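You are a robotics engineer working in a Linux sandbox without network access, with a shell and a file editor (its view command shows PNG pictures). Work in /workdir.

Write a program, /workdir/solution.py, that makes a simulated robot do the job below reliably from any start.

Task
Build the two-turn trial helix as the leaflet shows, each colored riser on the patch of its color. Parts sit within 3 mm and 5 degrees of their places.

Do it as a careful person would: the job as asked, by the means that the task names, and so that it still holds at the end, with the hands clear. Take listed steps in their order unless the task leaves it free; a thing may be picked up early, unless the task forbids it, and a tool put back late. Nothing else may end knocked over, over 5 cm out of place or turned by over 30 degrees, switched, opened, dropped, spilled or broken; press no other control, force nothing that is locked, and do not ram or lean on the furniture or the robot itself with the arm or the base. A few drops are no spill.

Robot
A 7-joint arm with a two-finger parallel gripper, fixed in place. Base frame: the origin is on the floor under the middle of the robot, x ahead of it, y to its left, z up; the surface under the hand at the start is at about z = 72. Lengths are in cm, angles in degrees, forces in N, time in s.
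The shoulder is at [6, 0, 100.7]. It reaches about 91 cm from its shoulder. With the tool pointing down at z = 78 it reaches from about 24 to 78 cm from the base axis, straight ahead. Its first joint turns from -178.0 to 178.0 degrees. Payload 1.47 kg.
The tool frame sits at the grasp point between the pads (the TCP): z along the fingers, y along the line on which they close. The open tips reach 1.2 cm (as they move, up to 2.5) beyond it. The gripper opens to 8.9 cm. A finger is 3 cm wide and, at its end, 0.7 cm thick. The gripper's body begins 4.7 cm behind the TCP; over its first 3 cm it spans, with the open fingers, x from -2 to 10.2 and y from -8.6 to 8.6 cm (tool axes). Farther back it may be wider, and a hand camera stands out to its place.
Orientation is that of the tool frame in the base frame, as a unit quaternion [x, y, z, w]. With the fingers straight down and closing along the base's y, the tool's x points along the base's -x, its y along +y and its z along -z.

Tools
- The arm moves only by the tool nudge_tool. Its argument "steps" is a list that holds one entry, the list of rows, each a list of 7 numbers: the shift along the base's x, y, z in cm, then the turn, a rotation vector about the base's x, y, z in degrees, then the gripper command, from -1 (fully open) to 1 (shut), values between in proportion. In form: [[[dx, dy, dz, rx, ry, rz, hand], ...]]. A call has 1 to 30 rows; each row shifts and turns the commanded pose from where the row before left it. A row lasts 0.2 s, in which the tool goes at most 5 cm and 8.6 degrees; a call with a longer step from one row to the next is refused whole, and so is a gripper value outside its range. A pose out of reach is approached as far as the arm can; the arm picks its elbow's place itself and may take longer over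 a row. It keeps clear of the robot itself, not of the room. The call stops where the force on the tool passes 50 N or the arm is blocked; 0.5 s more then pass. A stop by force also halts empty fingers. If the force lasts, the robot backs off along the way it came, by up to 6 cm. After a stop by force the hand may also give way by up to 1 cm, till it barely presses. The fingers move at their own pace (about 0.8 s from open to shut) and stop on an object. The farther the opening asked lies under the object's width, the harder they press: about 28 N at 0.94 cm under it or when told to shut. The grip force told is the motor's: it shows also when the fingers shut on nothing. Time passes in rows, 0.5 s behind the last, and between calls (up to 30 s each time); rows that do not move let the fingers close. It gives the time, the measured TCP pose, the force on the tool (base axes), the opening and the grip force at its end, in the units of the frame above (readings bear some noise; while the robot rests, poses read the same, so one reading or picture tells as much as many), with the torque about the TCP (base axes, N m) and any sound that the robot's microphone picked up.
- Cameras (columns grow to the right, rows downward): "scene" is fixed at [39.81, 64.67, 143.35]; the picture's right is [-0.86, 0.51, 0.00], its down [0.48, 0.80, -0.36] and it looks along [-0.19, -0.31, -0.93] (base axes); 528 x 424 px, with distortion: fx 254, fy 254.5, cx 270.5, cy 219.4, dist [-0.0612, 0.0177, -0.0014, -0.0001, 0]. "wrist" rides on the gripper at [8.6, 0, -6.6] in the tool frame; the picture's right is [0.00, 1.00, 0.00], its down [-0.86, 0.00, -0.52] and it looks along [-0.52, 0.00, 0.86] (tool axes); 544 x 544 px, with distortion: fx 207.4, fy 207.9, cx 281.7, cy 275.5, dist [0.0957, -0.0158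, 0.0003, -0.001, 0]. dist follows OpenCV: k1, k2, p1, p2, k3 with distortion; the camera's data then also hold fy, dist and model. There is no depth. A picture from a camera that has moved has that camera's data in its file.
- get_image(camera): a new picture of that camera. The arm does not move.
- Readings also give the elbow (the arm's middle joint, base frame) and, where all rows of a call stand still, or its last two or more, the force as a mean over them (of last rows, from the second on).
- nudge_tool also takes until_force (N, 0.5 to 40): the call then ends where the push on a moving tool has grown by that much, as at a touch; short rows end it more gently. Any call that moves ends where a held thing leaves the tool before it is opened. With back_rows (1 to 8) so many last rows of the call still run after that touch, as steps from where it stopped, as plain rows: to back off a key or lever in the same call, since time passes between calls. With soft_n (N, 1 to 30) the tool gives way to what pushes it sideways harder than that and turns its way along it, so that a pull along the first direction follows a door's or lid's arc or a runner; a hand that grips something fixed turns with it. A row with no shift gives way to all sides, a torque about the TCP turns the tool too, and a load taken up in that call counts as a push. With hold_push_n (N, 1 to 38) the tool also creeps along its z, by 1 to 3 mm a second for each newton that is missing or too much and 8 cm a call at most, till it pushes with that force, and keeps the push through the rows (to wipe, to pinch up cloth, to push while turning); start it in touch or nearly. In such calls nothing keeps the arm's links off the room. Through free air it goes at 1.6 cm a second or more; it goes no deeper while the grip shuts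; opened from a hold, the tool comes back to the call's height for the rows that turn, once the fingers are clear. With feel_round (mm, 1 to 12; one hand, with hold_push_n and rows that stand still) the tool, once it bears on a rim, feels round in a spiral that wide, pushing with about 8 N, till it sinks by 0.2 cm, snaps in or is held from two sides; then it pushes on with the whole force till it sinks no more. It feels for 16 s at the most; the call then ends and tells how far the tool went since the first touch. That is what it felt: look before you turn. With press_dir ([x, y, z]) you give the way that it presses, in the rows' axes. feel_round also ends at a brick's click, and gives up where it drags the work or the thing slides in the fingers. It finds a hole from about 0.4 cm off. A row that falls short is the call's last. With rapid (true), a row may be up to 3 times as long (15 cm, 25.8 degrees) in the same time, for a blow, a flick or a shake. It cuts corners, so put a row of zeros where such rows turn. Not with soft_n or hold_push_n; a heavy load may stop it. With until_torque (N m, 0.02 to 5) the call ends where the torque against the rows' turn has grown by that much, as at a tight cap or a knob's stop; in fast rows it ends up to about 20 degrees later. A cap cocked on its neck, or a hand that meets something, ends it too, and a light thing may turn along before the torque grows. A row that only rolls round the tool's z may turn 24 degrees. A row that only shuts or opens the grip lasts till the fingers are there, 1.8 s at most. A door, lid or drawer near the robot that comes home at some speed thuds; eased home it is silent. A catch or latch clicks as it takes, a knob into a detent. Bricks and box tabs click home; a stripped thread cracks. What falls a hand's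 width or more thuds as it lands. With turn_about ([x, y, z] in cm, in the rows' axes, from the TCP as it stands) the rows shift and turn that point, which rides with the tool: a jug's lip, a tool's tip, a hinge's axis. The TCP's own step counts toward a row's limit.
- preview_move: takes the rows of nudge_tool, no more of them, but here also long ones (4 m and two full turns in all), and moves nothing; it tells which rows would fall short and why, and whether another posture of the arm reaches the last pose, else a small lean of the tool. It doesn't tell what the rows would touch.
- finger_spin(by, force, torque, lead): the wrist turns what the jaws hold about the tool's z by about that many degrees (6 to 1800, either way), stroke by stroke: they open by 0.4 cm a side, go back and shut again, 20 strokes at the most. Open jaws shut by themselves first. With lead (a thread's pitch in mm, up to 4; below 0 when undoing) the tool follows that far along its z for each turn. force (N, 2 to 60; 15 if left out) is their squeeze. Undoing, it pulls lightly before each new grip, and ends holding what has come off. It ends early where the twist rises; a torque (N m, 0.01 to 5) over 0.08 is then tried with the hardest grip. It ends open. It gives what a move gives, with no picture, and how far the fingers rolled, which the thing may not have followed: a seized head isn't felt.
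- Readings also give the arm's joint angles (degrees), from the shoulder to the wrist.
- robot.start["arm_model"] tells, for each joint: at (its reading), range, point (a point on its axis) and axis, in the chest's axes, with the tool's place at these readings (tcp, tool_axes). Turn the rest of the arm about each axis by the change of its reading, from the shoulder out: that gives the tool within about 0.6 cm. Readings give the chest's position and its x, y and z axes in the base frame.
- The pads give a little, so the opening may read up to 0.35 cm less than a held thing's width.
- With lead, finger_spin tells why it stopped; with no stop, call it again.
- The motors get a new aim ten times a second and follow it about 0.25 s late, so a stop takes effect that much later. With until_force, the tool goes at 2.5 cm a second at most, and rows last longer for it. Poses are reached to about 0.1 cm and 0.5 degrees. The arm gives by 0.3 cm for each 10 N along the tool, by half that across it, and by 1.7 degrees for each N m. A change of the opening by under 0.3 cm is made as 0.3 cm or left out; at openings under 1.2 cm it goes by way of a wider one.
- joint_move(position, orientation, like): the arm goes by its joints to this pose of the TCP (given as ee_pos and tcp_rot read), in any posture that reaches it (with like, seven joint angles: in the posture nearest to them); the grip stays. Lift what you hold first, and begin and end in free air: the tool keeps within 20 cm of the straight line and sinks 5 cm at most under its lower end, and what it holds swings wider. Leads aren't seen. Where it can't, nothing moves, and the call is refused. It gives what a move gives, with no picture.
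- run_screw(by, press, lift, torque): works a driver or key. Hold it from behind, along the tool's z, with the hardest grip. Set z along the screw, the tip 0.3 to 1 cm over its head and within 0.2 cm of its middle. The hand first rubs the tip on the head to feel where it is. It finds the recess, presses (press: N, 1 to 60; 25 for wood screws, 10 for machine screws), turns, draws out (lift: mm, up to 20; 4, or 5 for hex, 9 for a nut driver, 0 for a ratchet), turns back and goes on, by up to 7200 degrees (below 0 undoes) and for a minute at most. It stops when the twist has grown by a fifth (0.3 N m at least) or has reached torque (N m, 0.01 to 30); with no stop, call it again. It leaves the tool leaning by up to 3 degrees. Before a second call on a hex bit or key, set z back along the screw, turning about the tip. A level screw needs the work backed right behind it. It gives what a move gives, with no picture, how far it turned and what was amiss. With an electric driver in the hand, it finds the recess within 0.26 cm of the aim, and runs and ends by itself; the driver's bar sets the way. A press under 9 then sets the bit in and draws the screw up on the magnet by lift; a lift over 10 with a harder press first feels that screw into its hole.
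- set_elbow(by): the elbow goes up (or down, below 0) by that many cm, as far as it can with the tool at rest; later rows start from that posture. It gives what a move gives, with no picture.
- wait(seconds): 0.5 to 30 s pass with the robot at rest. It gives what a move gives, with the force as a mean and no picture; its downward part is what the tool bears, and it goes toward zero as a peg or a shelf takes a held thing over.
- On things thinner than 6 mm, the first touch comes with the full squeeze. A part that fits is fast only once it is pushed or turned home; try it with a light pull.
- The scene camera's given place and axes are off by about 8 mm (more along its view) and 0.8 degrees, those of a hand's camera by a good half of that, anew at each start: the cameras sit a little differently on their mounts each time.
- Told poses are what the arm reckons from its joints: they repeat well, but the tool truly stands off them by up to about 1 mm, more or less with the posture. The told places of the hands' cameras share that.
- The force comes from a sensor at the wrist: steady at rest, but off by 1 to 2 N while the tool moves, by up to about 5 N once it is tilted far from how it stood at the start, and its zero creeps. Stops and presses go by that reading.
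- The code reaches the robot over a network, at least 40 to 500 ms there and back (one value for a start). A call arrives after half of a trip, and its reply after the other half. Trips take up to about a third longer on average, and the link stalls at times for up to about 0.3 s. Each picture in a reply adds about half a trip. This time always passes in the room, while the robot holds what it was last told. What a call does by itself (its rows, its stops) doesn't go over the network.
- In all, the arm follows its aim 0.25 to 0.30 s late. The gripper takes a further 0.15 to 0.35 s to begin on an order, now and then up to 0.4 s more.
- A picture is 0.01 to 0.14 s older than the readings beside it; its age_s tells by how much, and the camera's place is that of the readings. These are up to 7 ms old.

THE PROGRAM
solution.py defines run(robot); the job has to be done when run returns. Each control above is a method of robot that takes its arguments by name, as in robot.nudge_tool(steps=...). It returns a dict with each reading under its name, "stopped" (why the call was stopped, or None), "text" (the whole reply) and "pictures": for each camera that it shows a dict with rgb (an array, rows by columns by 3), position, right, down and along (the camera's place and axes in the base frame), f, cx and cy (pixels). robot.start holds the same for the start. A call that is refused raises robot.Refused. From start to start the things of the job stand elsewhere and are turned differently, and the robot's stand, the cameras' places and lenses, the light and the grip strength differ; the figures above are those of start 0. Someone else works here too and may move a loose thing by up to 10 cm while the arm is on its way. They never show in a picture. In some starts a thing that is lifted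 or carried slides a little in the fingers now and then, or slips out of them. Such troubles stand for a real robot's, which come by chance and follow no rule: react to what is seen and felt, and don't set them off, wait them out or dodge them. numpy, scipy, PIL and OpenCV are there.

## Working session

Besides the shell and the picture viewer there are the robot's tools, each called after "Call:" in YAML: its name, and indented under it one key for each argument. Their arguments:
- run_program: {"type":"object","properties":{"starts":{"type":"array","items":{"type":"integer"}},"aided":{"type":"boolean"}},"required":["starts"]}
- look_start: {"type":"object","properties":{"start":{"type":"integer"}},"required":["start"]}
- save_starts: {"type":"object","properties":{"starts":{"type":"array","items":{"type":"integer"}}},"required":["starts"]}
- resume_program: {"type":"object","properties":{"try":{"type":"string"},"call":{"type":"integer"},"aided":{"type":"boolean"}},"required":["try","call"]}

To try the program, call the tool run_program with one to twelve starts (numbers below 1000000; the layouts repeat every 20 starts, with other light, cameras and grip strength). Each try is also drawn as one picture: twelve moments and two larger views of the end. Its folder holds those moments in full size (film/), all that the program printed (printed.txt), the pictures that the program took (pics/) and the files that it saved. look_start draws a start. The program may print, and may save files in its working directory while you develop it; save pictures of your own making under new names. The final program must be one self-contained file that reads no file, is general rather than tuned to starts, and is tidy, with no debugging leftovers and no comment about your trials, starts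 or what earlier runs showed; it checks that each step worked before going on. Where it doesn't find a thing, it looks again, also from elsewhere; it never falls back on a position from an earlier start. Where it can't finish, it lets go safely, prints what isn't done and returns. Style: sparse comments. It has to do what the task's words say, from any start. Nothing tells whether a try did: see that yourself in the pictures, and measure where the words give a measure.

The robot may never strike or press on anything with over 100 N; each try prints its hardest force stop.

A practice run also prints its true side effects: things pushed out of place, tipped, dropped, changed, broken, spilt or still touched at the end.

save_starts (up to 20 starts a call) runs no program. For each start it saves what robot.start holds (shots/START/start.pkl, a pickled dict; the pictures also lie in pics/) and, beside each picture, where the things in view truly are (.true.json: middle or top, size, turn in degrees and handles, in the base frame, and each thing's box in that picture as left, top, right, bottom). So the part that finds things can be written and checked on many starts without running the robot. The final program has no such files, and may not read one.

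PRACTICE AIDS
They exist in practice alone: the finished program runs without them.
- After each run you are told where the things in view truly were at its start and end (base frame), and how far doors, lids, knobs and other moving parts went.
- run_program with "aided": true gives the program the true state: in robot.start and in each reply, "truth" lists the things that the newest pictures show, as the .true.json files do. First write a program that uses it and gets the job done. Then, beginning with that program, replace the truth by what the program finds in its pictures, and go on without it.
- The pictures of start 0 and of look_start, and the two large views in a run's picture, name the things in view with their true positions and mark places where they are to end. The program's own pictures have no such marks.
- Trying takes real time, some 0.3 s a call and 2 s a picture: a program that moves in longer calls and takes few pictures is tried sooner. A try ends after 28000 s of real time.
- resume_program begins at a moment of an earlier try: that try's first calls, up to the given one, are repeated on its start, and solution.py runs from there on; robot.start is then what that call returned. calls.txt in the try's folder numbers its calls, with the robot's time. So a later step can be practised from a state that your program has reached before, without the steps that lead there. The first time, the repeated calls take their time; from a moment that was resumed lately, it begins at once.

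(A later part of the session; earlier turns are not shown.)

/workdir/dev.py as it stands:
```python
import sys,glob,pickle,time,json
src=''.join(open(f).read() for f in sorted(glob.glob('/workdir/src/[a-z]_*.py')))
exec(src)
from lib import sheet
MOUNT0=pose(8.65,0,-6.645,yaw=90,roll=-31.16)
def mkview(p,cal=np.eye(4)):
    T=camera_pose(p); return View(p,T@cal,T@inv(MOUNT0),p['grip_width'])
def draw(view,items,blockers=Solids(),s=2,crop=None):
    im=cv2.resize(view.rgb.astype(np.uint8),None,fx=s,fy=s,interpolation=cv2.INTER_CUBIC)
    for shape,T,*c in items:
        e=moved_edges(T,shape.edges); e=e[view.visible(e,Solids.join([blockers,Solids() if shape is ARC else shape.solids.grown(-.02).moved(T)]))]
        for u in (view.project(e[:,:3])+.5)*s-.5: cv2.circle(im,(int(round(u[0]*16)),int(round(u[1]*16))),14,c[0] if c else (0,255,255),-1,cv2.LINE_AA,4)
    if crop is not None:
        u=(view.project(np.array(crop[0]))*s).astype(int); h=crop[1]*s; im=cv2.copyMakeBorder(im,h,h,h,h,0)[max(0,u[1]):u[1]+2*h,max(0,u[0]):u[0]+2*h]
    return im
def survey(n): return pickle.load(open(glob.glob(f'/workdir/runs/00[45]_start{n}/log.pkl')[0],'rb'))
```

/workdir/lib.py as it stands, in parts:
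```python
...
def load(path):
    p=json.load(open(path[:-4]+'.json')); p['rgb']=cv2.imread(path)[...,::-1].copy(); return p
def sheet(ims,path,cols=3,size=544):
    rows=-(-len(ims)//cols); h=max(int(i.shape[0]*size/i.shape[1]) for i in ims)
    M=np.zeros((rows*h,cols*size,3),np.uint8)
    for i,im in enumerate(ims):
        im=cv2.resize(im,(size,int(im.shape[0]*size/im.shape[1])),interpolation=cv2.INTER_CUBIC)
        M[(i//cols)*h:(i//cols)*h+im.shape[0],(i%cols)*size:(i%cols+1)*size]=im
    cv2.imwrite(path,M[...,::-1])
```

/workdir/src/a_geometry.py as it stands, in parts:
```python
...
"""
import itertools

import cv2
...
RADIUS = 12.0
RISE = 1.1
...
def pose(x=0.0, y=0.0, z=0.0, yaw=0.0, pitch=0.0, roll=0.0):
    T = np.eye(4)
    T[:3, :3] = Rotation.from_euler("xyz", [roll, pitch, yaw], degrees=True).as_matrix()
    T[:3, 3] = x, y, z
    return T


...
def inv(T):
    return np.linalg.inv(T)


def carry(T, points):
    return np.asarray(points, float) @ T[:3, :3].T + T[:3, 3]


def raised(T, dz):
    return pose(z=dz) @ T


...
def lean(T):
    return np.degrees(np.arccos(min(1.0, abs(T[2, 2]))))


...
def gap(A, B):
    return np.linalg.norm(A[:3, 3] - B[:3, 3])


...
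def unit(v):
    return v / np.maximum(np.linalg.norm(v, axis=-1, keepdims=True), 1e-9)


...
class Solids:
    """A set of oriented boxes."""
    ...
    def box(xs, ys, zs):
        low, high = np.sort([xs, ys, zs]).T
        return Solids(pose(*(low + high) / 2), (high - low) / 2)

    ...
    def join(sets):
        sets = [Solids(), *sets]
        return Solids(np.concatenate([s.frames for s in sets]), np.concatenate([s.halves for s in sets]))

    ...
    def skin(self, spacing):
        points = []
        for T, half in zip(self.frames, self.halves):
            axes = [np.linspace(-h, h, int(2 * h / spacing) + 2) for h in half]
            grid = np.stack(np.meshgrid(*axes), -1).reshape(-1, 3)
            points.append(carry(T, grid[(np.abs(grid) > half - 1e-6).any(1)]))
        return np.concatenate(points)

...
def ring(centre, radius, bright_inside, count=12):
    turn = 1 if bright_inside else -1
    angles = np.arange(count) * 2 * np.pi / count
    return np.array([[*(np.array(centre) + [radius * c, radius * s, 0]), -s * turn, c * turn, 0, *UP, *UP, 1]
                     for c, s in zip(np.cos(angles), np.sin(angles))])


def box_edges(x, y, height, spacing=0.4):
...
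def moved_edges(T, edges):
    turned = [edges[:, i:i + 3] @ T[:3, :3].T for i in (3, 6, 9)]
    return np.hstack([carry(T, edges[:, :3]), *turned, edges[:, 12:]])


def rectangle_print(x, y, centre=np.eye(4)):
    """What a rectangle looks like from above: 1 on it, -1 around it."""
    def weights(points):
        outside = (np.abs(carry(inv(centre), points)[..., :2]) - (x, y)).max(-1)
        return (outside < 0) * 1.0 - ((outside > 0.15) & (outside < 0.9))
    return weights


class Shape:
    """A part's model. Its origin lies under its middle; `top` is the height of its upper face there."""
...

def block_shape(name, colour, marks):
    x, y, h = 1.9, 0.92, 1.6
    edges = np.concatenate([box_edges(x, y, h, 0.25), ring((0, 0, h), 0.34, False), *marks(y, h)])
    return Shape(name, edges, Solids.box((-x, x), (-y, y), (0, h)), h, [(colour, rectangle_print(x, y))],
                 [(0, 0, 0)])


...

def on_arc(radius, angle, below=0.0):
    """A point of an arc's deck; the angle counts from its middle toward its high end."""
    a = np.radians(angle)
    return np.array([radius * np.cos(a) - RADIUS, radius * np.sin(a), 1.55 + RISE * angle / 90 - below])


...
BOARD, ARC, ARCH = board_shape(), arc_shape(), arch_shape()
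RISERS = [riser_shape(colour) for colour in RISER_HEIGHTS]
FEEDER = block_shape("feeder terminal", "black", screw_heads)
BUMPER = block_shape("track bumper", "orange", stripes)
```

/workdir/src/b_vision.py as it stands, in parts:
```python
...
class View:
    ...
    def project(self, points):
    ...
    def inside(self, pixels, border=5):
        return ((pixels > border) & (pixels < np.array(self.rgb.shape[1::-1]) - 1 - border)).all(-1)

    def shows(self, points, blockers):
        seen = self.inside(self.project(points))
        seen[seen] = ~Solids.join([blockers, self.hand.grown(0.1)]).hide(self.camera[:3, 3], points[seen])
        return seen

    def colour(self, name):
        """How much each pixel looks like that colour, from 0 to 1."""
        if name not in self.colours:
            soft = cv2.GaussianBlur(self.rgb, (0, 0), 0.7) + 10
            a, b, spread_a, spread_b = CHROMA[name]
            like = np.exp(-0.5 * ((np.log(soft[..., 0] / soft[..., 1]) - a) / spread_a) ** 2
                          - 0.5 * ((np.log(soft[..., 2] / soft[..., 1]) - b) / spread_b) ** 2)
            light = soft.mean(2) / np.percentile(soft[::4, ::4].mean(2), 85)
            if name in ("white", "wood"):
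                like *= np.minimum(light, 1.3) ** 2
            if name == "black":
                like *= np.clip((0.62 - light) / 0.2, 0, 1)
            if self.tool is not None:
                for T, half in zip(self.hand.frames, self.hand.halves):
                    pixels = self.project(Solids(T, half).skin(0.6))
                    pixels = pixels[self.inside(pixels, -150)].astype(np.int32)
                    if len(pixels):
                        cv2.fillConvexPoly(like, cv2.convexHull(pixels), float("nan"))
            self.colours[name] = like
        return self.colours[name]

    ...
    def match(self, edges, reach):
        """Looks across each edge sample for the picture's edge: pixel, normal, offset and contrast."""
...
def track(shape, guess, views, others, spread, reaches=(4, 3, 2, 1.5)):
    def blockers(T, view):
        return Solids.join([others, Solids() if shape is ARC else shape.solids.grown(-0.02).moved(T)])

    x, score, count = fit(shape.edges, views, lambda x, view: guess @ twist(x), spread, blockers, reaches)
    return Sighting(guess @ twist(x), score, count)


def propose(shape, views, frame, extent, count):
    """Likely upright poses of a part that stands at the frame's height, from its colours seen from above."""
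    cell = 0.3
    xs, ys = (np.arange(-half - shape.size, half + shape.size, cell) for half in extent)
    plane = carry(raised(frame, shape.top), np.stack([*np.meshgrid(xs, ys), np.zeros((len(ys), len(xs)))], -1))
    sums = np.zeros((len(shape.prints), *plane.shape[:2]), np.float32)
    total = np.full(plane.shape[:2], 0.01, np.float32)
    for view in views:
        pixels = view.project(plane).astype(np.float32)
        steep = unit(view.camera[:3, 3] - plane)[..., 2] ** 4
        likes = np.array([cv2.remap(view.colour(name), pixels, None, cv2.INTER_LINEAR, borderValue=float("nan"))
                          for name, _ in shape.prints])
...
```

View /workdir/v/a.png

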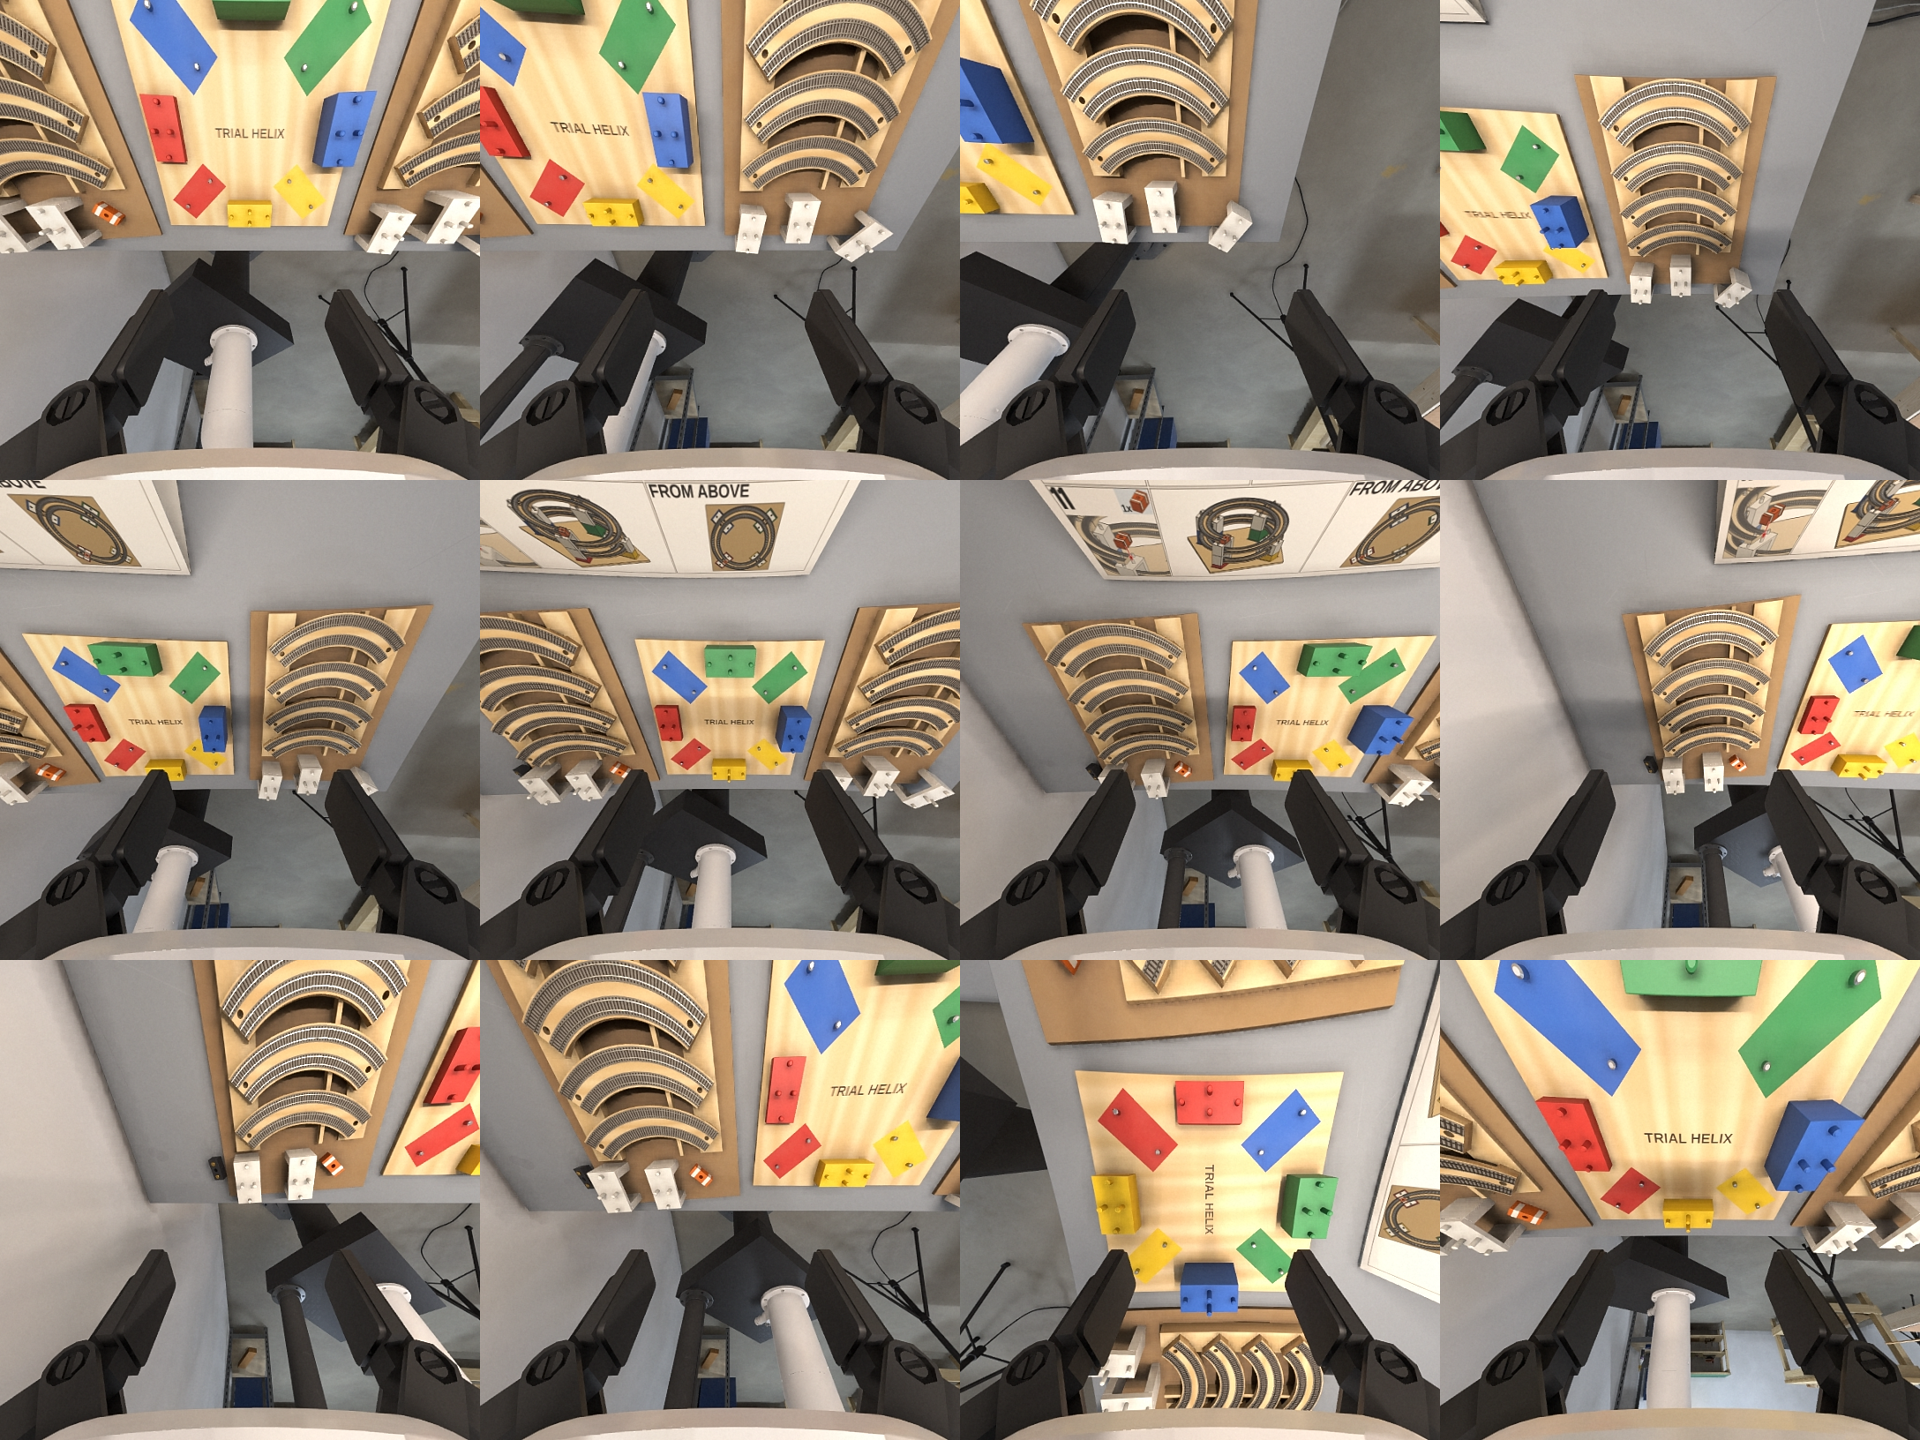

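```bash
cd /workdir && python3 - <<'EOF'
s=open('src/b_vision.py').read()
s=s.replace('''            if self.tool is not None:
                for T, half in zip(self.hand.frames, self.hand.halves):
                    pixels = self.project(Solids(T, half).skin(0.6))
                    pixels = pixels[self.inside(pixels, -150)].astype(np.int32)
                    if len(pixels):
                        cv2.fillConvexPoly(like, cv2.convexHull(pixels), float("nan"))
            self.colours[name] = like
''','''            for outline in self.hand_outlines:
                cv2.fillConvexPoly(like, outline, float("nan"))
            self.colours[name] = like
''')
s=s.replace('''    def colour(self, name):
''','''    @functools.cached_property
    def hand_outlines(self):
        clouds = [self.project(Solids(T, half).skin(1.0)) for T, half in zip(self.hand.frames, self.hand.halves)]
        clouds = [pixels[self.inside(pixels, -150)].astype(np.int32) for pixels in clouds]
        return [cv2.convexHull(pixels) for pixels in clouds if len(pixels)]

    def colour(self, name):
''')
s=s.replace("    cell = 0.3\n","    cell = 0.7 if shape is BOARD else 0.3\n")
open('src/b_vision.py','w').write(s)
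s=open('src/a_geometry.py').read()
s=s.replace("import itertools\n","import functools\nimport itertools\n")
s=s.replace("return (outside < 0) * 1.0 - ((outside > 0.15) & (outside < 0.9))","return (outside < 0) * 1.0 - ((outside > 0.15) & (outside < 1.0))")
open('src/a_geometry.py','w').write(s)
EOF
cat > t_det.py <<'EOF'
from dev import *
cals=pickle.load(open('cals.pkl','rb'))
def best_views(views,point,count):
    def worth(v):
        d=v.camera[:3,3]-point
        ok=v.shows(point+np.array([[0,0,0.],[2,0,0],[-2,0,0],[0,2,0],[0,-2,0]]),Solids()).mean()
        return ok**2/np.linalg.norm(d)*unit(d)[2]
    w=[(worth(v),i) for i,v in enumerate(views)]
    return [views[i] for s,i in sorted(w,reverse=True)[:count] if s>0]
for n in map(int,sys.argv[1:]):
    L=survey(n); cal,B=cals[n]; V=[mkview(p,cal) for p in L]; tr=L[0]['truth']
    F=pose(*B[:2,3],0,yaw=45)
    print('--',n)
    for shape,z,cnt in [(r,72.9,2) for r in RISERS]+[(ARCH,72.4,8),(ARC,73.2,11),(FEEDER,72.4,4),(BUMPER,72.4,3)]:
        t0=time.time()
        G=propose(shape,V[:10],raised(F,z),(28,56),cnt); t1=time.time()
        out=[]
        for g,resp in G:
            vs=best_views(V,carry(g,(0,0,shape.top)),4)
            s=track(shape,g,vs,Solids(),(1,1,1,8,8,10),(7,5,4,3,2,1.5))
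            out.append(f'{resp:.2f}/{s.score:.2f}({s.count},z{s.at[2,3]:.1f},l{lean(s.at):.0f})')
        print(shape.name[:6],round(t1-t0,1),round(time.time()-t1,1),' '.join(out))
EOF
python3 t_det.py 0 13
```

```text
-- 0
red ri 0.5 0.1 0.69/0.91(299,z72.9,l0) 0.54/0.38(217,z72.1,l10)
yellow 0.8 0.1 0.56/0.94(334,z72.8,l0) 0.31/0.25(252,z72.3,l1)
green  1.0 0.2 0.69/0.87(333,z72.8,l0) 0.34/0.14(357,z72.2,l5)
blue r 1.0 0.2 0.68/0.88(339,z72.8,l0) 0.29/0.41(318,z72.9,l0)
arch r 0.9 0.3 0.97/0.86(480,z72.6,l0) 0.93/0.89(440,z72.6,l0) 0.90/0.87(417,z72.6,l0) 0.89/0.81(464,z72.6,l0) 0.87/0.87(490,z72.3,l6) 0.80/0.19(248,z72.7,l2) 0.61/0.16(403,z72.1,l1) 0.58/0.32(215,z72.2,l5)
roadbe 1.4 0.5 0.82/0.70(614,z73.2,l0) 0.71/0.59(728,z73.1,l2) 0.71/0.68(659,z73.2,l0) 0.71/0.58(728,z73.3,l2) 0.70/0.80(728,z73.2,l2) 0.68/0.43(509,z73.0,l1) 0.68/0.45(635,z73.3,l1) 0.67/0.73(596,z73.3,l1) 0.66/0.59(677,z73.1,l1) 0.62/0.57(662,z73.3,l1) 0.62/0.65(728,z73.2,l3)
feeder 0.4 0.1 0.62/0.33(80,z72.6,l3) 0.46/0.71(474,z72.3,l19) 0.29/0.26(162,z73.0,l3) 0.29/0.22(60,z72.5,l4)
track  0.4 0.1 0.33/0.31(493,z72.5,l8) 0.13/0.24(493,z72.5,l10)
-- 13
red ri 0.4 0.1 0.78/0.84(299,z72.9,l0) 0.58/0.36(213,z72.2,l9)
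yellow 0.4 0.1 0.60/0.92(338,z72.9,l0) 0.38/0.28(267,z72.0,l9)
green  0.4 0.1 0.71/0.81(358,z73.0,l0) 0.35/0.31(306,z72.9,l3)
blue r 0.4 0.1 0.72/0.88(339,z72.9,l0) 0.32/0.41(294,z72.9,l0)
arch r 0.4 0.3 0.94/0.79(415,z72.6,l0) 0.92/0.77(502,z72.7,l1) 0.81/0.29(238,z72.3,l4) 0.81/0.81(395,z72.7,l1) 0.78/0.74(452,z72.7,l0) 0.72/0.21(32,z72.4,l3) 0.61/0.73(480,z72.7,l1) 0.56/0.37(420,z72.7,l3)
roadbe 1.3 0.5 0.71/0.69(640,z73.2,l0) 0.67/0.69(728,z73.2,l0) 0.67/0.64(529,z73.1,l2) 0.63/0.46(662,z73.4,l2) 0.62/0.43(669,z73.1,l1) 0.61/0.45(728,z73.4,l2) 0.60/0.46(728,z73.1,l2) 0.60/0.43(578,z73.2,l3) 0.59/0.48(364,z72.8,l2) 0.59/0.71(666,z73.3,l0) 0.58/0.70(728,z73.2,l0)
feeder 0.4 0.1 0.51/0.36(63,z72.5,l7) 0.42/0.81(454,z72.6,l0) 0.31/0.21(322,z71.4,l19) 0.29/0.18(334,z71.3,l16)
track  0.4 0.0 0.34/0.25(519,z72.5,l18)
```

```bash
cd /workdir && cat > t_det2.py <<'EOF'
from dev import *
exec(open('t_det.py').read().split('for n in')[0].split('\n',1)[1])
n=0
L=survey(n); cal,B=cals[n]; V=[mkview(p,cal) for p in L]
F=pose(*B[:2,3],0,yaw=45)
ims=[]
G=propose(ARC,V[:10],raised(F,73.2),(28,56),11)
cols=[(255,0,0),(0,255,0),(0,0,255),(255,255,0),(255,0,255),(0,255,255)]*2
for i in (3,7): ims.append(draw(V[i],[(ARC,g,c) for (g,_),c in zip(G,cols)],s=3,crop=(carry(F,(0,-28 if i==3 else 28,73)),110)))
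ims.append(np.dstack([np.nan_to_num(V[7].colour('wood'))*150]*3).astype(np.uint8))
g=propose(BUMPER,V[:10],raised(F,72.4),(28,56),1)[0][0]
vs=best_views(V,carry(g,(0,0,1.6)),4)
s=track(BUMPER,g,vs,Solids(),(1,1,1,8,8,10),(7,5,4,3,2,1.5))
for v in vs[:3]: ims.append(draw(v,[(BUMPER,g,(0,255,0)),(BUMPER,s.at)],s=10,crop=(g[:3,3],30)))
sheet(ims,'v/a.png',3,600)
EOF
python3 t_det2.py
```

```text
(no output)
```

View /workdir/v/a.png

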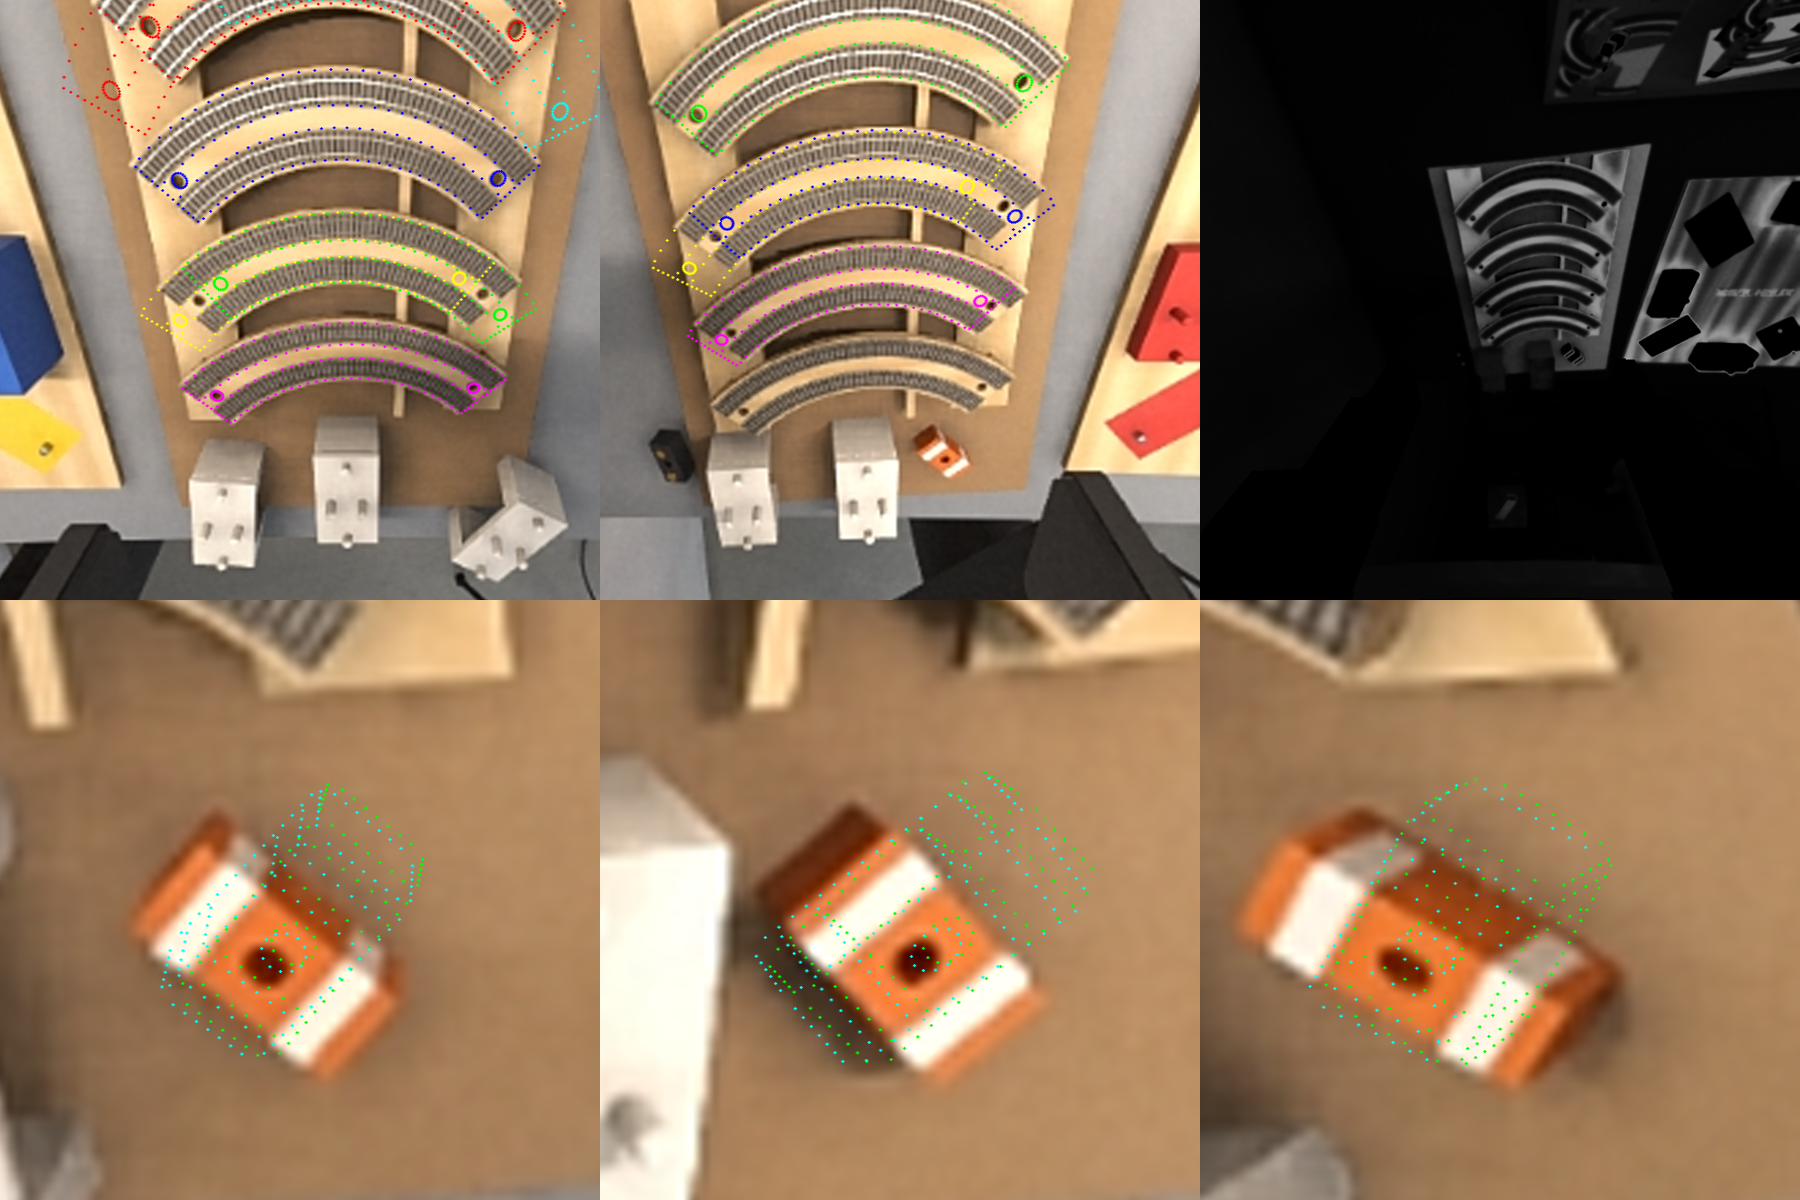

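```bash
cd /workdir && python3 - <<'EOF'
s=open('src/a_geometry.py').read()
s=s.replace('''def block_shape(name, colour, marks):
    x, y, h = 1.9, 0.92, 1.6
    edges = np.concatenate([box_edges(x, y, h, 0.25), ring((0, 0, h), 0.34, False), *marks(y, h)])
    return Shape(name, edges, Solids.box((-x, x), (-y, y), (0, h)), h, [(colour, rectangle_print(x, y))],
                 [(0, 0, 0)])
''','''def block_shape(name, colour, marks, *prints):
    x, y, h = 1.9, 0.92, 1.6
    edges = np.concatenate([box_edges(x, y, h, 0.25), ring((0, 0, h), 0.34, False), *marks(y, h)])
    return Shape(name, edges, Solids.box((-x, x), (-y, y), (0, h)), h, [(colour, rectangle_print(x, y)), *prints],
                 [(0, 0, 0)])
''')
s=s.replace('''def on_arc(radius''','''def stripe_print(points):
    x, y = np.abs(points[..., 0]), np.abs(points[..., 1])
    return (y < 0.9) * ((np.abs(x - 1.15) < 0.32) * 1.0 - (x < 0.6))


def on_arc(radius''')
s=s.replace('"orange", stripes)','"orange", stripes, ("white", stripe_print))')
open('src/a_geometry.py','w').write(s)
s=open('src/b_vision.py').read()
s+='''

def best_views(views, point, count):
    around = point + np.array([(0, 0, 0), (2, 0, 0), (-2, 0, 0), (0, 2, 0), (0, -2, 0)])

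    def worth(view):
        line = view.camera[:3, 3] - point
        return view.shows(around, Solids()).mean() ** 2 * line[2] / (line @ line)

    return [view for view in sorted(views, key=worth, reverse=True)[:count] if worth(view) > 0]


def slide_to_holes(at, views):
    """An arc fits its own circle anywhere; its two holes tell where on the circle it lies."""
    rings = np.concatenate([ring((x, y, z + ARC.top - RISE / 2), 0.34, False) for x, y, z in ARC.holes])
    slides = [at @ pose(*on_arc(RADIUS, a, ARC.top), yaw=a) for a in np.arange(-36, 36.1, 0.75)]
    edges = np.concatenate([moved_edges(T, rings) for T in slides])
    support = 0
    for view in views:
        _, _, offset, contrast = view.match(edges, 2)
        seen = view.shows(edges[:, :3], Solids())
        support = support + seen * np.minimum(contrast, 0.15) * np.exp(-(offset / 1.2) ** 2)
    return slides[np.reshape(support, (len(slides), -1)).sum(1).argmax()]


def settle(shape, guess, views, others):
    """The best fit near a rough guess."""
    loose, wide = (1, 1, 1, 8, 8, 10), (7, 5, 4, 3, 2, 1.5)
    found = track(shape, guess, views, others, loose, wide)
    if shape is ARC:
        return track(shape, slide_to_holes(found.at, views), views, others, loose)
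    if found.score < 0.7:
        middle = pose(z=shape.top)
        starts = [guess @ middle @ pose(yaw=yaw, roll=roll) @ inv(middle) for yaw in (0, -25, 25) for roll in (0, -20, 20)]
        found = max([track(shape, T, views, others, loose, wide) for T in starts], key=lambda s: s.score)
    return found
'''
open('src/b_vision.py','w').write(s)
EOF
cat > t_det.py <<'EOF'
from dev import *
cals=pickle.load(open('cals.pkl','rb'))
res={}
for n in map(int,sys.argv[1:]):
    L=survey(n); cal,B=cals[n]; V=[mkview(p,cal) for p in L]; tr=L[0]['truth']
    F=pose(*B[:2,3],0,yaw=45)
    line_=[]; t0=time.time(); res[n]={}
    for shape,z,cnt,want in [(r,72.9,2,1) for r in RISERS]+[(ARCH,72.4,10,5),(ARC,73.2,22,8),(FEEDER,72.4,5,1),(BUMPER,72.4,3,1)]:
        G=propose(shape,V[:10],raised(F,z),(28,56),cnt)
        out=[]
        for i,(g,resp) in enumerate(G):
            s=settle(shape,g,best_views(V,carry(g,(0,0,shape.top)),4),Solids()); s.resp=resp; s.rank=i
            out.append(s)
        keep=[]
        for s in sorted(out,key=lambda s:-s.score):
            if s.count>100 and all(gap(s.at,k.at)>(2 if shape is not ARC else 3) for k in keep): keep.append(s)
        res[n][shape.name]=[k.at for k in keep[:want]]
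        line_.append(f"{shape.name[:4]} {keep[want-1].score:.2f}"+(f"/{keep[want].score:.2f}" if len(keep)>want else '')+f" r{max(k.rank for k in keep[:want])}")
    print(n,round(time.time()-t0),' | '.join(line_),flush=True)
pickle.dump(res,open(f'det{sys.argv[1]}.pkl','wb'))
EOF
export OMP_NUM_THREADS=1 OPENBLAS_NUM_THREADS=1; python3 t_det.py 0 1 2 3 4 5 6 7 8 9 > /tmp/a.txt & python3 t_det.py 10 11 12 13 14 15 16 17 18 19 > /tmp/b.txt; wait; cat /tmp/a.txt /tmp/b.txt
```

```text
0 17 red  0.91/0.38 r0 | yell 0.94/0.40 r0 | gree 0.87/0.20 r0 | blue 0.88/0.41 r0 | arch 0.81/0.38 r4 | road 0.71 r19 | feed 0.71/0.26 r1 | trac 0.87/0.30 r0
1 14 red  0.81/0.37 r0 | yell 0.91/0.44 r0 | gree 0.74/0.32 r0 | blue 0.87/0.33 r0 | arch 0.71/0.34 r5 | road 0.56 r21 | feed 0.71/0.25 r2 | trac 0.74/0.21 r1
2 14 red  0.82/0.39 r0 | yell 0.91/0.40 r0 | gree 0.75/0.32 r0 | blue 0.76/0.34 r0 | arch 0.77/0.35 r8 | road 0.70 r20 | feed 0.78/0.24 r1 | trac 0.82/0.24 r0
3 21 red  0.90/0.37 r0 | yell 0.90/0.40 r0 | gree 0.85/0.26 r0 | blue 0.85/0.40 r0 | arch 0.38/0.37 r8 | road 0.73 r21 | feed 0.42/0.31 r3 | trac 0.83/0.26 r1
4 23 red  0.89/0.39 r0 | yell 0.91/0.25 r0 | gree 0.82/0.29 r0 | blue 0.79/0.39 r0 | arch 0.83/0.45 r4 | road 0.77 r21 | feed 0.35/0.32 r1 | trac 0.84/0.27 r0
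5 20 red  0.85/0.31 r0 | yell 0.91/0.40 r0 | gree 0.77/0.30 r0 | blue 0.82/0.42 r0 | arch 0.73/0.32 r4 | road 0.64 r21 | feed 0.35/0.31 r2 | trac 0.74/0.22 r0
6 28 red  0.89/0.40 r0 | yell 0.92/0.19 r0 | gree 0.85/0.30 r0 | blue 0.89/0.38 r0 | arch 0.79/0.38 r4 | road 0.73 r18 | feed 0.35/0.22 r1 | trac 0.85/0.28 r0
7 32 red  0.75/0.36 r0 | yell 0.85/0.23 r0 | gree 0.75/0.29 r0 | blue 0.80/0.37 r0 | arch 0.32/0.26 r4 | road 0.53 r19 | feed 0.67/0.21 r0 | trac 0.62/0.21 r0
8 16 red  0.85/0.32 r0 | yell 0.90/0.40 r0 | gree 0.84/0.20 r0 | blue 0.86/0.21 r0 | arch 0.77/0.44 r4 | road 0.73 r20 | feed 0.81/0.26 r3 | trac 0.87/0.26 r0
9 15 red  0.75/0.28 r0 | yell 0.85/0.30 r0 | gree 0.79/0.20 r0 | blue 0.83/0.29 r0 | arch 0.72/0.37 r4 | road 0.57 r20 | feed 0.70/0.24 r0 | trac 0.75/0.26 r0
10 17 red  0.79/0.40 r0 | yell 0.87/0.21 r0 | gree 0.80/0.27 r0 | blue 0.85/0.39 r0 | arch 0.76/0.33 r4 | road 0.58 r21 | feed 0.70/0.28 r0 | trac 0.72/0.24 r2
11 14 red  0.91/0.37 r0 | yell 0.91/0.43 r0 | gree 0.86/0.23 r0 | blue 0.91/0.43 r0 | arch 0.81/0.38 r6 | road 0.78 r21 | feed 0.84/0.29 r1 | trac 0.86/0.32 r0
12 15 red  0.86/0.39 r0 | yell 0.92/0.34 r0 | gree 0.79/0.18 r0 | blue 0.83/0.41 r0 | arch 0.73/0.41 r5 | road 0.68 r21 | feed 0.42/0.27 r0 | trac 0.78/0.30 r0Traceback (most recent call last):
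  File "/workdir/t_det.py", line 18, in <module>
    line_.append(f"{shape.name[:4]} {keep[want-1].score:.2f}"+(f"/{keep[want].score:.2f}" if len(keep)>want else '')+f" r{max(k.rank for k in keep[:want])}")
                                     ~~~~^^^^^^^^
IndexError: list index out of range
```

```bash
cd /workdir && python3 -c "
from dev import *
cals=pickle.load(open('cals.pkl','rb'))
ims=[]
for n in (3,4,5,6,7,12):
    L=survey(n); cal,B=cals[n]; V=[mkview(p,cal) for p in L]
    F=pose(*B[:2,3],0,yaw=45)
    xs=np.arange(32,-32,-.125); ys=np.arange(62,-62,-.125)
    P=carry(F,np.stack([*np.meshgrid(xs,ys,indexing='ij'),np.full((len(xs),len(ys)),74.)],-1))
    best=np.zeros(P.shape[:2]); im=np.zeros((*P.shape[:2],3),np.uint8)
    for v in V[:10]:
        px=v.project(P).astype(np.float32); w=unit(v.camera[:3,3]-P)[...,2]*np.isfinite(cv2.remap(v.colour('wood'),px,None,0,borderValue=float('nan')))
        c=cv2.remap(v.rgb,px,None,1); im[w>best]=c[w>best]; best=np.maximum(w,best)
    for shape,z,c in ((ARCH,72.4,(0,255,0)),(FEEDER,72.4,(255,0,255))):
      for g,r in propose(shape,V[:10],raised(F,z),(28,56),8 if shape is ARCH else 5):
        q=(inv(F)@g)[:2,3]; u=(int((62-q[1])*8),int((32-q[0])*8)); cv2.circle(im,u,24,c,1); cv2.putText(im,'%.2f'%r,(u[0]+20,u[1]-16),0,.5,c,1)
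    ims.append(im)
sheet(ims,'v/a.png',2,992)
"
```

```text
(no output)
```

View /workdir/v/a.png

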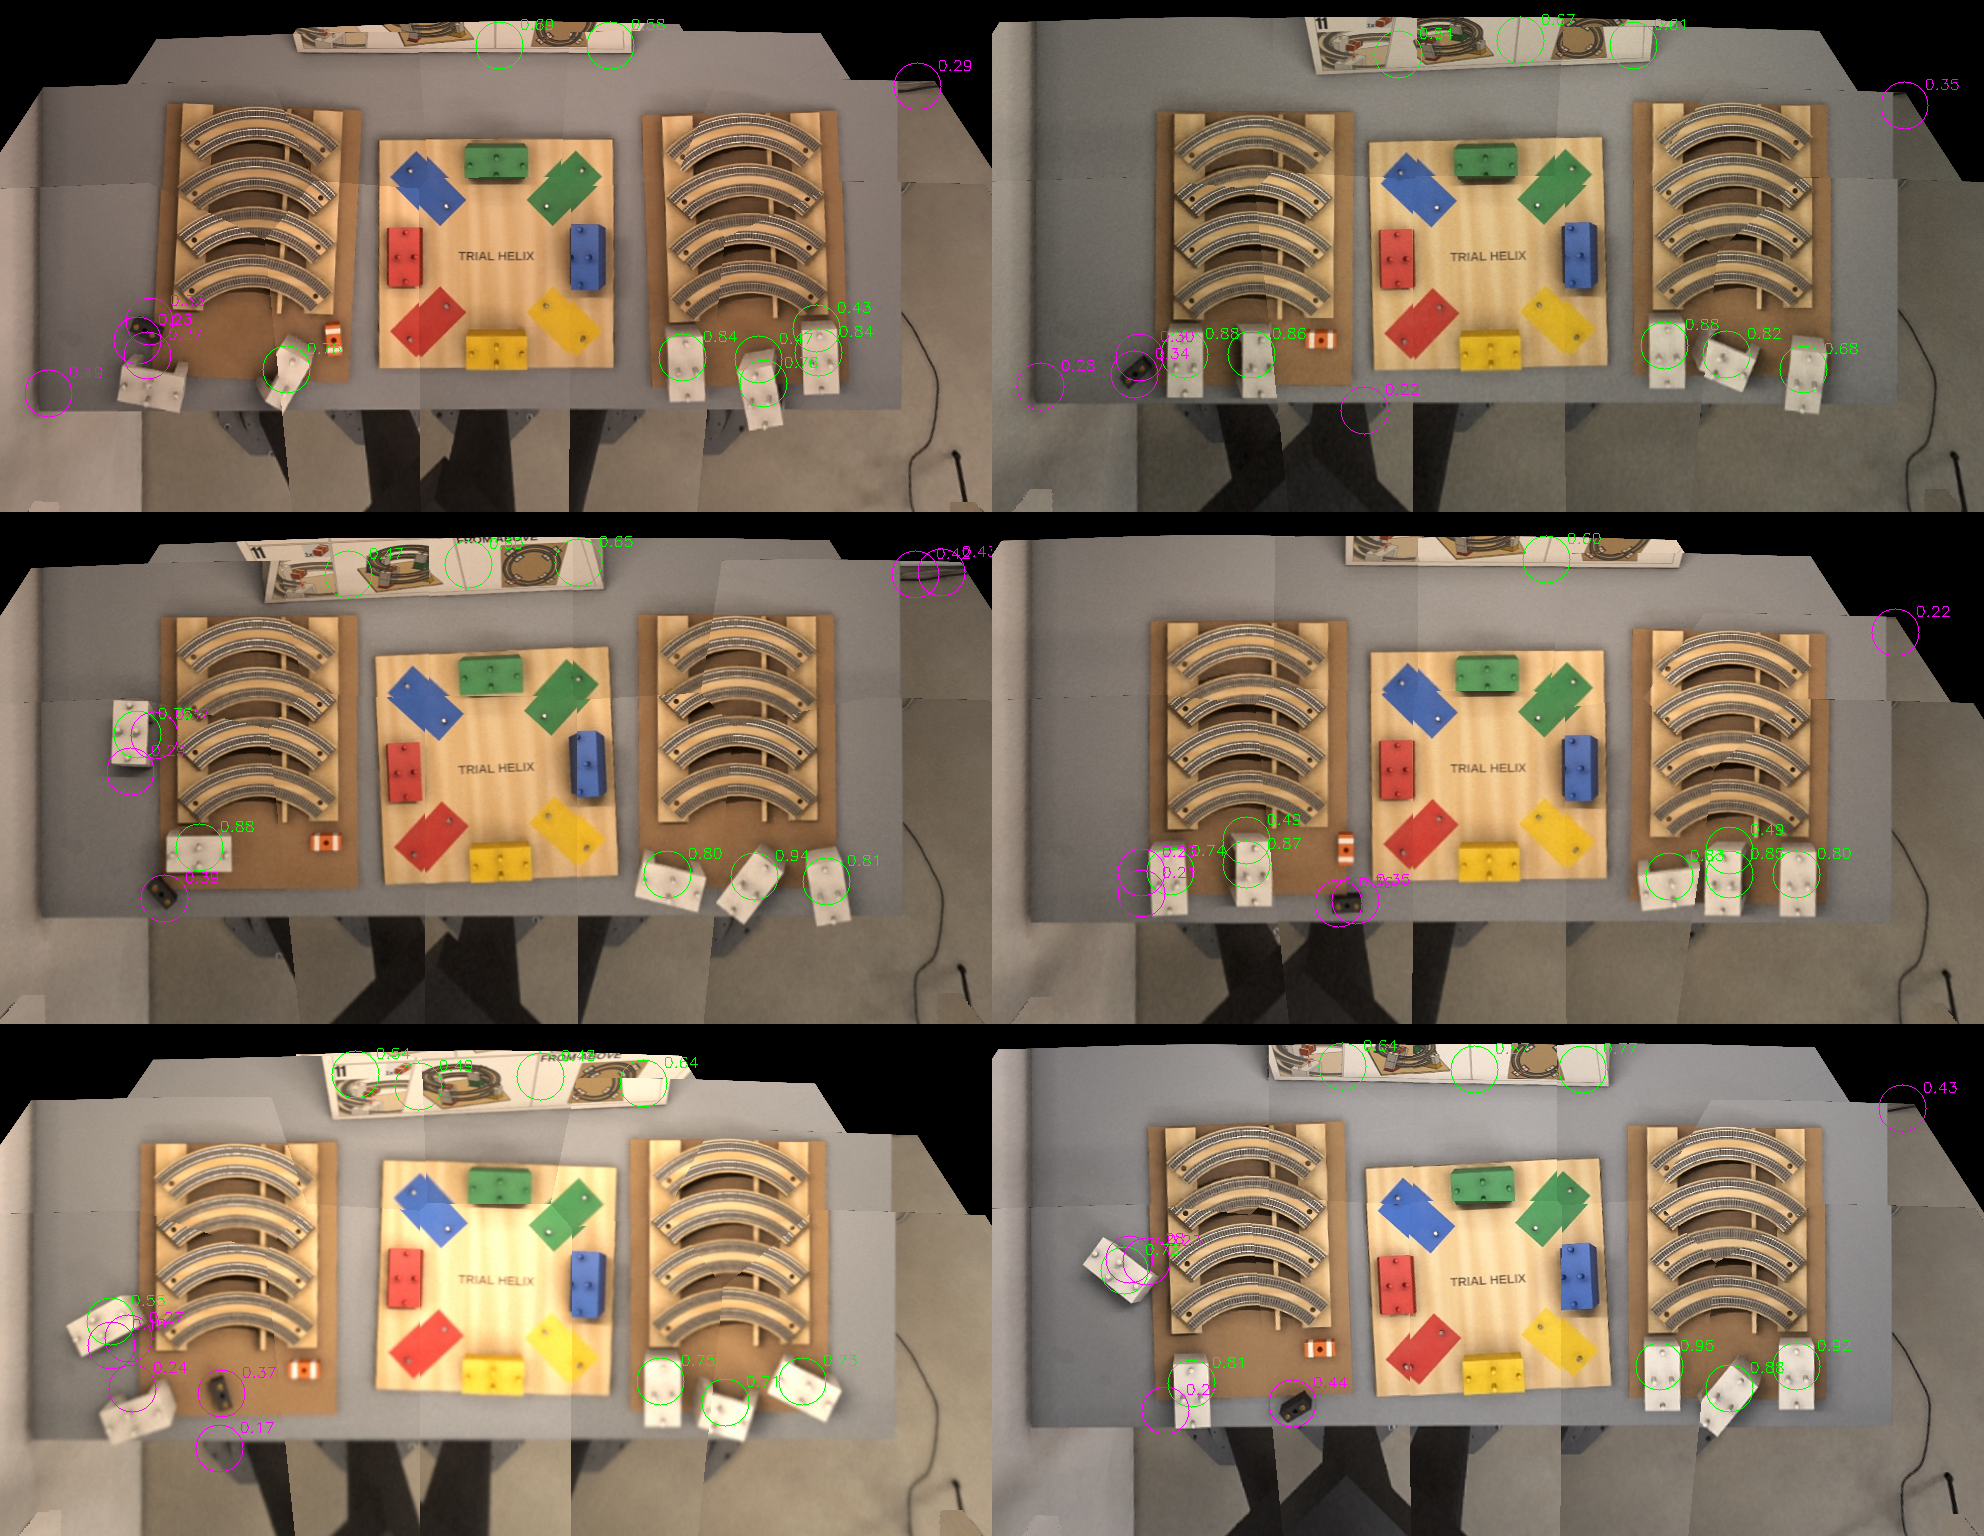

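```bash
cd /workdir && df -h . | tail -1 && python3 -c "
from dev import *
cals=pickle.load(open('cals.pkl','rb')); det=pickle.load(open('det0.pkl','rb'))
s=pickle.load(open('shots/0/start.pkl','rb'))
for j in s['arm_model']['joints'] if isinstance(s['arm_model'],dict) and 'joints' in s['arm_model'] else [s['arm_model']]: print(j)
ims=[]
for n,vi,z in ((0,3,73.2),(0,3,74.3),(0,2,73.2),(0,2,74.3)):
    L=survey(n); cal,B=cals[n]; v=mkview(L[vi],cal)
    F=pose(*B[:2,3],0,yaw=45)
    arcs=sorted([a for a in det[n]['roadbed arc'] if (inv(F)@a)[1,3]<0],key=lambda a:(inv(F)@a)[0,3])
    A=arcs[0]
    xs=np.arange(24,-10,-.04); ys=np.arange(14,-14,-.04)
    P=carry(A,np.stack([*np.meshgrid(xs,ys,indexing='ij'),np.full((len(xs),len(ys)),z-73.2)],-1))
    im=cv2.remap(v.rgb,v.project(P).astype(np.float32),None,2).clip(0,255).astype(np.uint8)
    for x in range(-10,25,2): cv2.line(im,(0,int((24-x)*25)),(14,int((24-x)*25)),(255,0,0)); cv2.putText(im,str(x),(16,int((24-x)*25)+4),0,.4,(255,0,0))
    for y in range(-14,15,1):
        for r in (0,780): cv2.line(im,(int((14-y)*25),r),(int((14-y)*25),r+30),(0,0,255))
        cv2.putText(im,str(y),(int((14-y)*25)-6,44),0,.35,(0,0,255))
    ims.append(im)
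print([np.round((inv(A)@a)[:3,3],2) for a in arcs])
sheet(ims[:3],'v/a.png',3,660)
for n in (0,1,2,7,8,9):
    L=survey(n); cal,B=cals[n]; V=[mkview(p,cal) for p in L]; T=det[n]['feeder terminal'][0]
    for v in best_views(V,T[:3,3],1):
        px=v.project(carry(T,[(1.15,0,1.7),(-1.15,0,1.7),(0.55,.55,1.6)])).astype(np.float32)[None]
        c=cv2.remap(cv2.GaussianBlur(v.rgb,(0,0),.7)+10,px,None,1)[0]; print(n,c.round().tolist(),np.log(c[:2,[0,2]]/c[:2,1:2]).round(2).tolist())
"
```

```text
/dev/vda        252G  2.3G   79G   3% /
{'at': [89.51, -9.5, 0.31, 119.56, 0.05, 69.96, -90.3], 'range': [[-175.0, 175.0], [-116.0, 118.0], [-175.0, 175.0], [-3.0, 181.0], [-175.0, 175.0], [-95.0, 178.0], [-175.0, 175.0]], 'point': [[6.0, 0.0, 0.0], [6.0, 0.0, 0.0], [5.96, -4.84, 28.9], [5.97, 0.34, 29.76], [6.09, 35.17, 25.3], [6.09, 35.17, 25.3], [6.12, 42.77, 15.6]], 'axis': [[0.0, 0.0, 1.0], [-1.0, 0.0085, 0.0], [-0.0014, -0.1651, 0.9863], [-1.0, 0.0032, -0.0009], [0.0033, 0.9394, -0.3429], [-1.0, 0.0035, 0.0], [0.0, -0.0002, -1.0]], 'slides': [False, False, False, False, False, False, False], 'tcp': [6.12, 42.77, 0.62], 'tool_axes': [[-1.0, -0.0017, 0.0], [-0.0017, 1.0, -0.0002], [0.0, -0.0002, -1.0]]}
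[array([0., 0., 0.]), array([ 6.05, -0.  , -0.25]), array([ 1.215e+01,  1.000e-02, -4.300e-01]), array([18.26,  0.02, -0.58])]
0 [[133.0, 109.0, 70.0], [131.0, 105.0, 66.0], [59.0, 54.0, 53.0]] [[0.20000000298023224, -0.44999998807907104], [0.2199999988079071, -0.4699999988079071]]
1 [[105.0, 83.0, 53.0], [100.0, 81.0, 52.0], [62.0, 54.0, 48.0]] [[0.23000000417232513, -0.44999998807907104], [0.20999999344348907, -0.44999998807907104]]
2 [[132.0, 107.0, 64.0], [130.0, 105.0, 64.0], [73.0, 64.0, 55.0]] [[0.2199999988079071, -0.5099999904632568], [0.2199999988079071, -0.49000000953674316]]
7 [[153.0, 121.0, 73.0], [138.0, 107.0, 67.0], [83.0, 72.0, 64.0]] [[0.23999999463558197, -0.5], [0.25, -0.4699999988079071]]
8 [[111.0, 89.0, 52.0], [113.0, 90.0, 52.0], [56.0, 52.0, 48.0]] [[0.2199999988079071, -0.5400000214576721], [0.23000000417232513, -0.550000011920929]]
9 [[105.0, 82.0, 46.0], [111.0, 86.0, 47.0], [54.0, 50.0, 46.0]] [[0.25, -0.5699999928474426], [0.25, -0.6100000143051147]]
```

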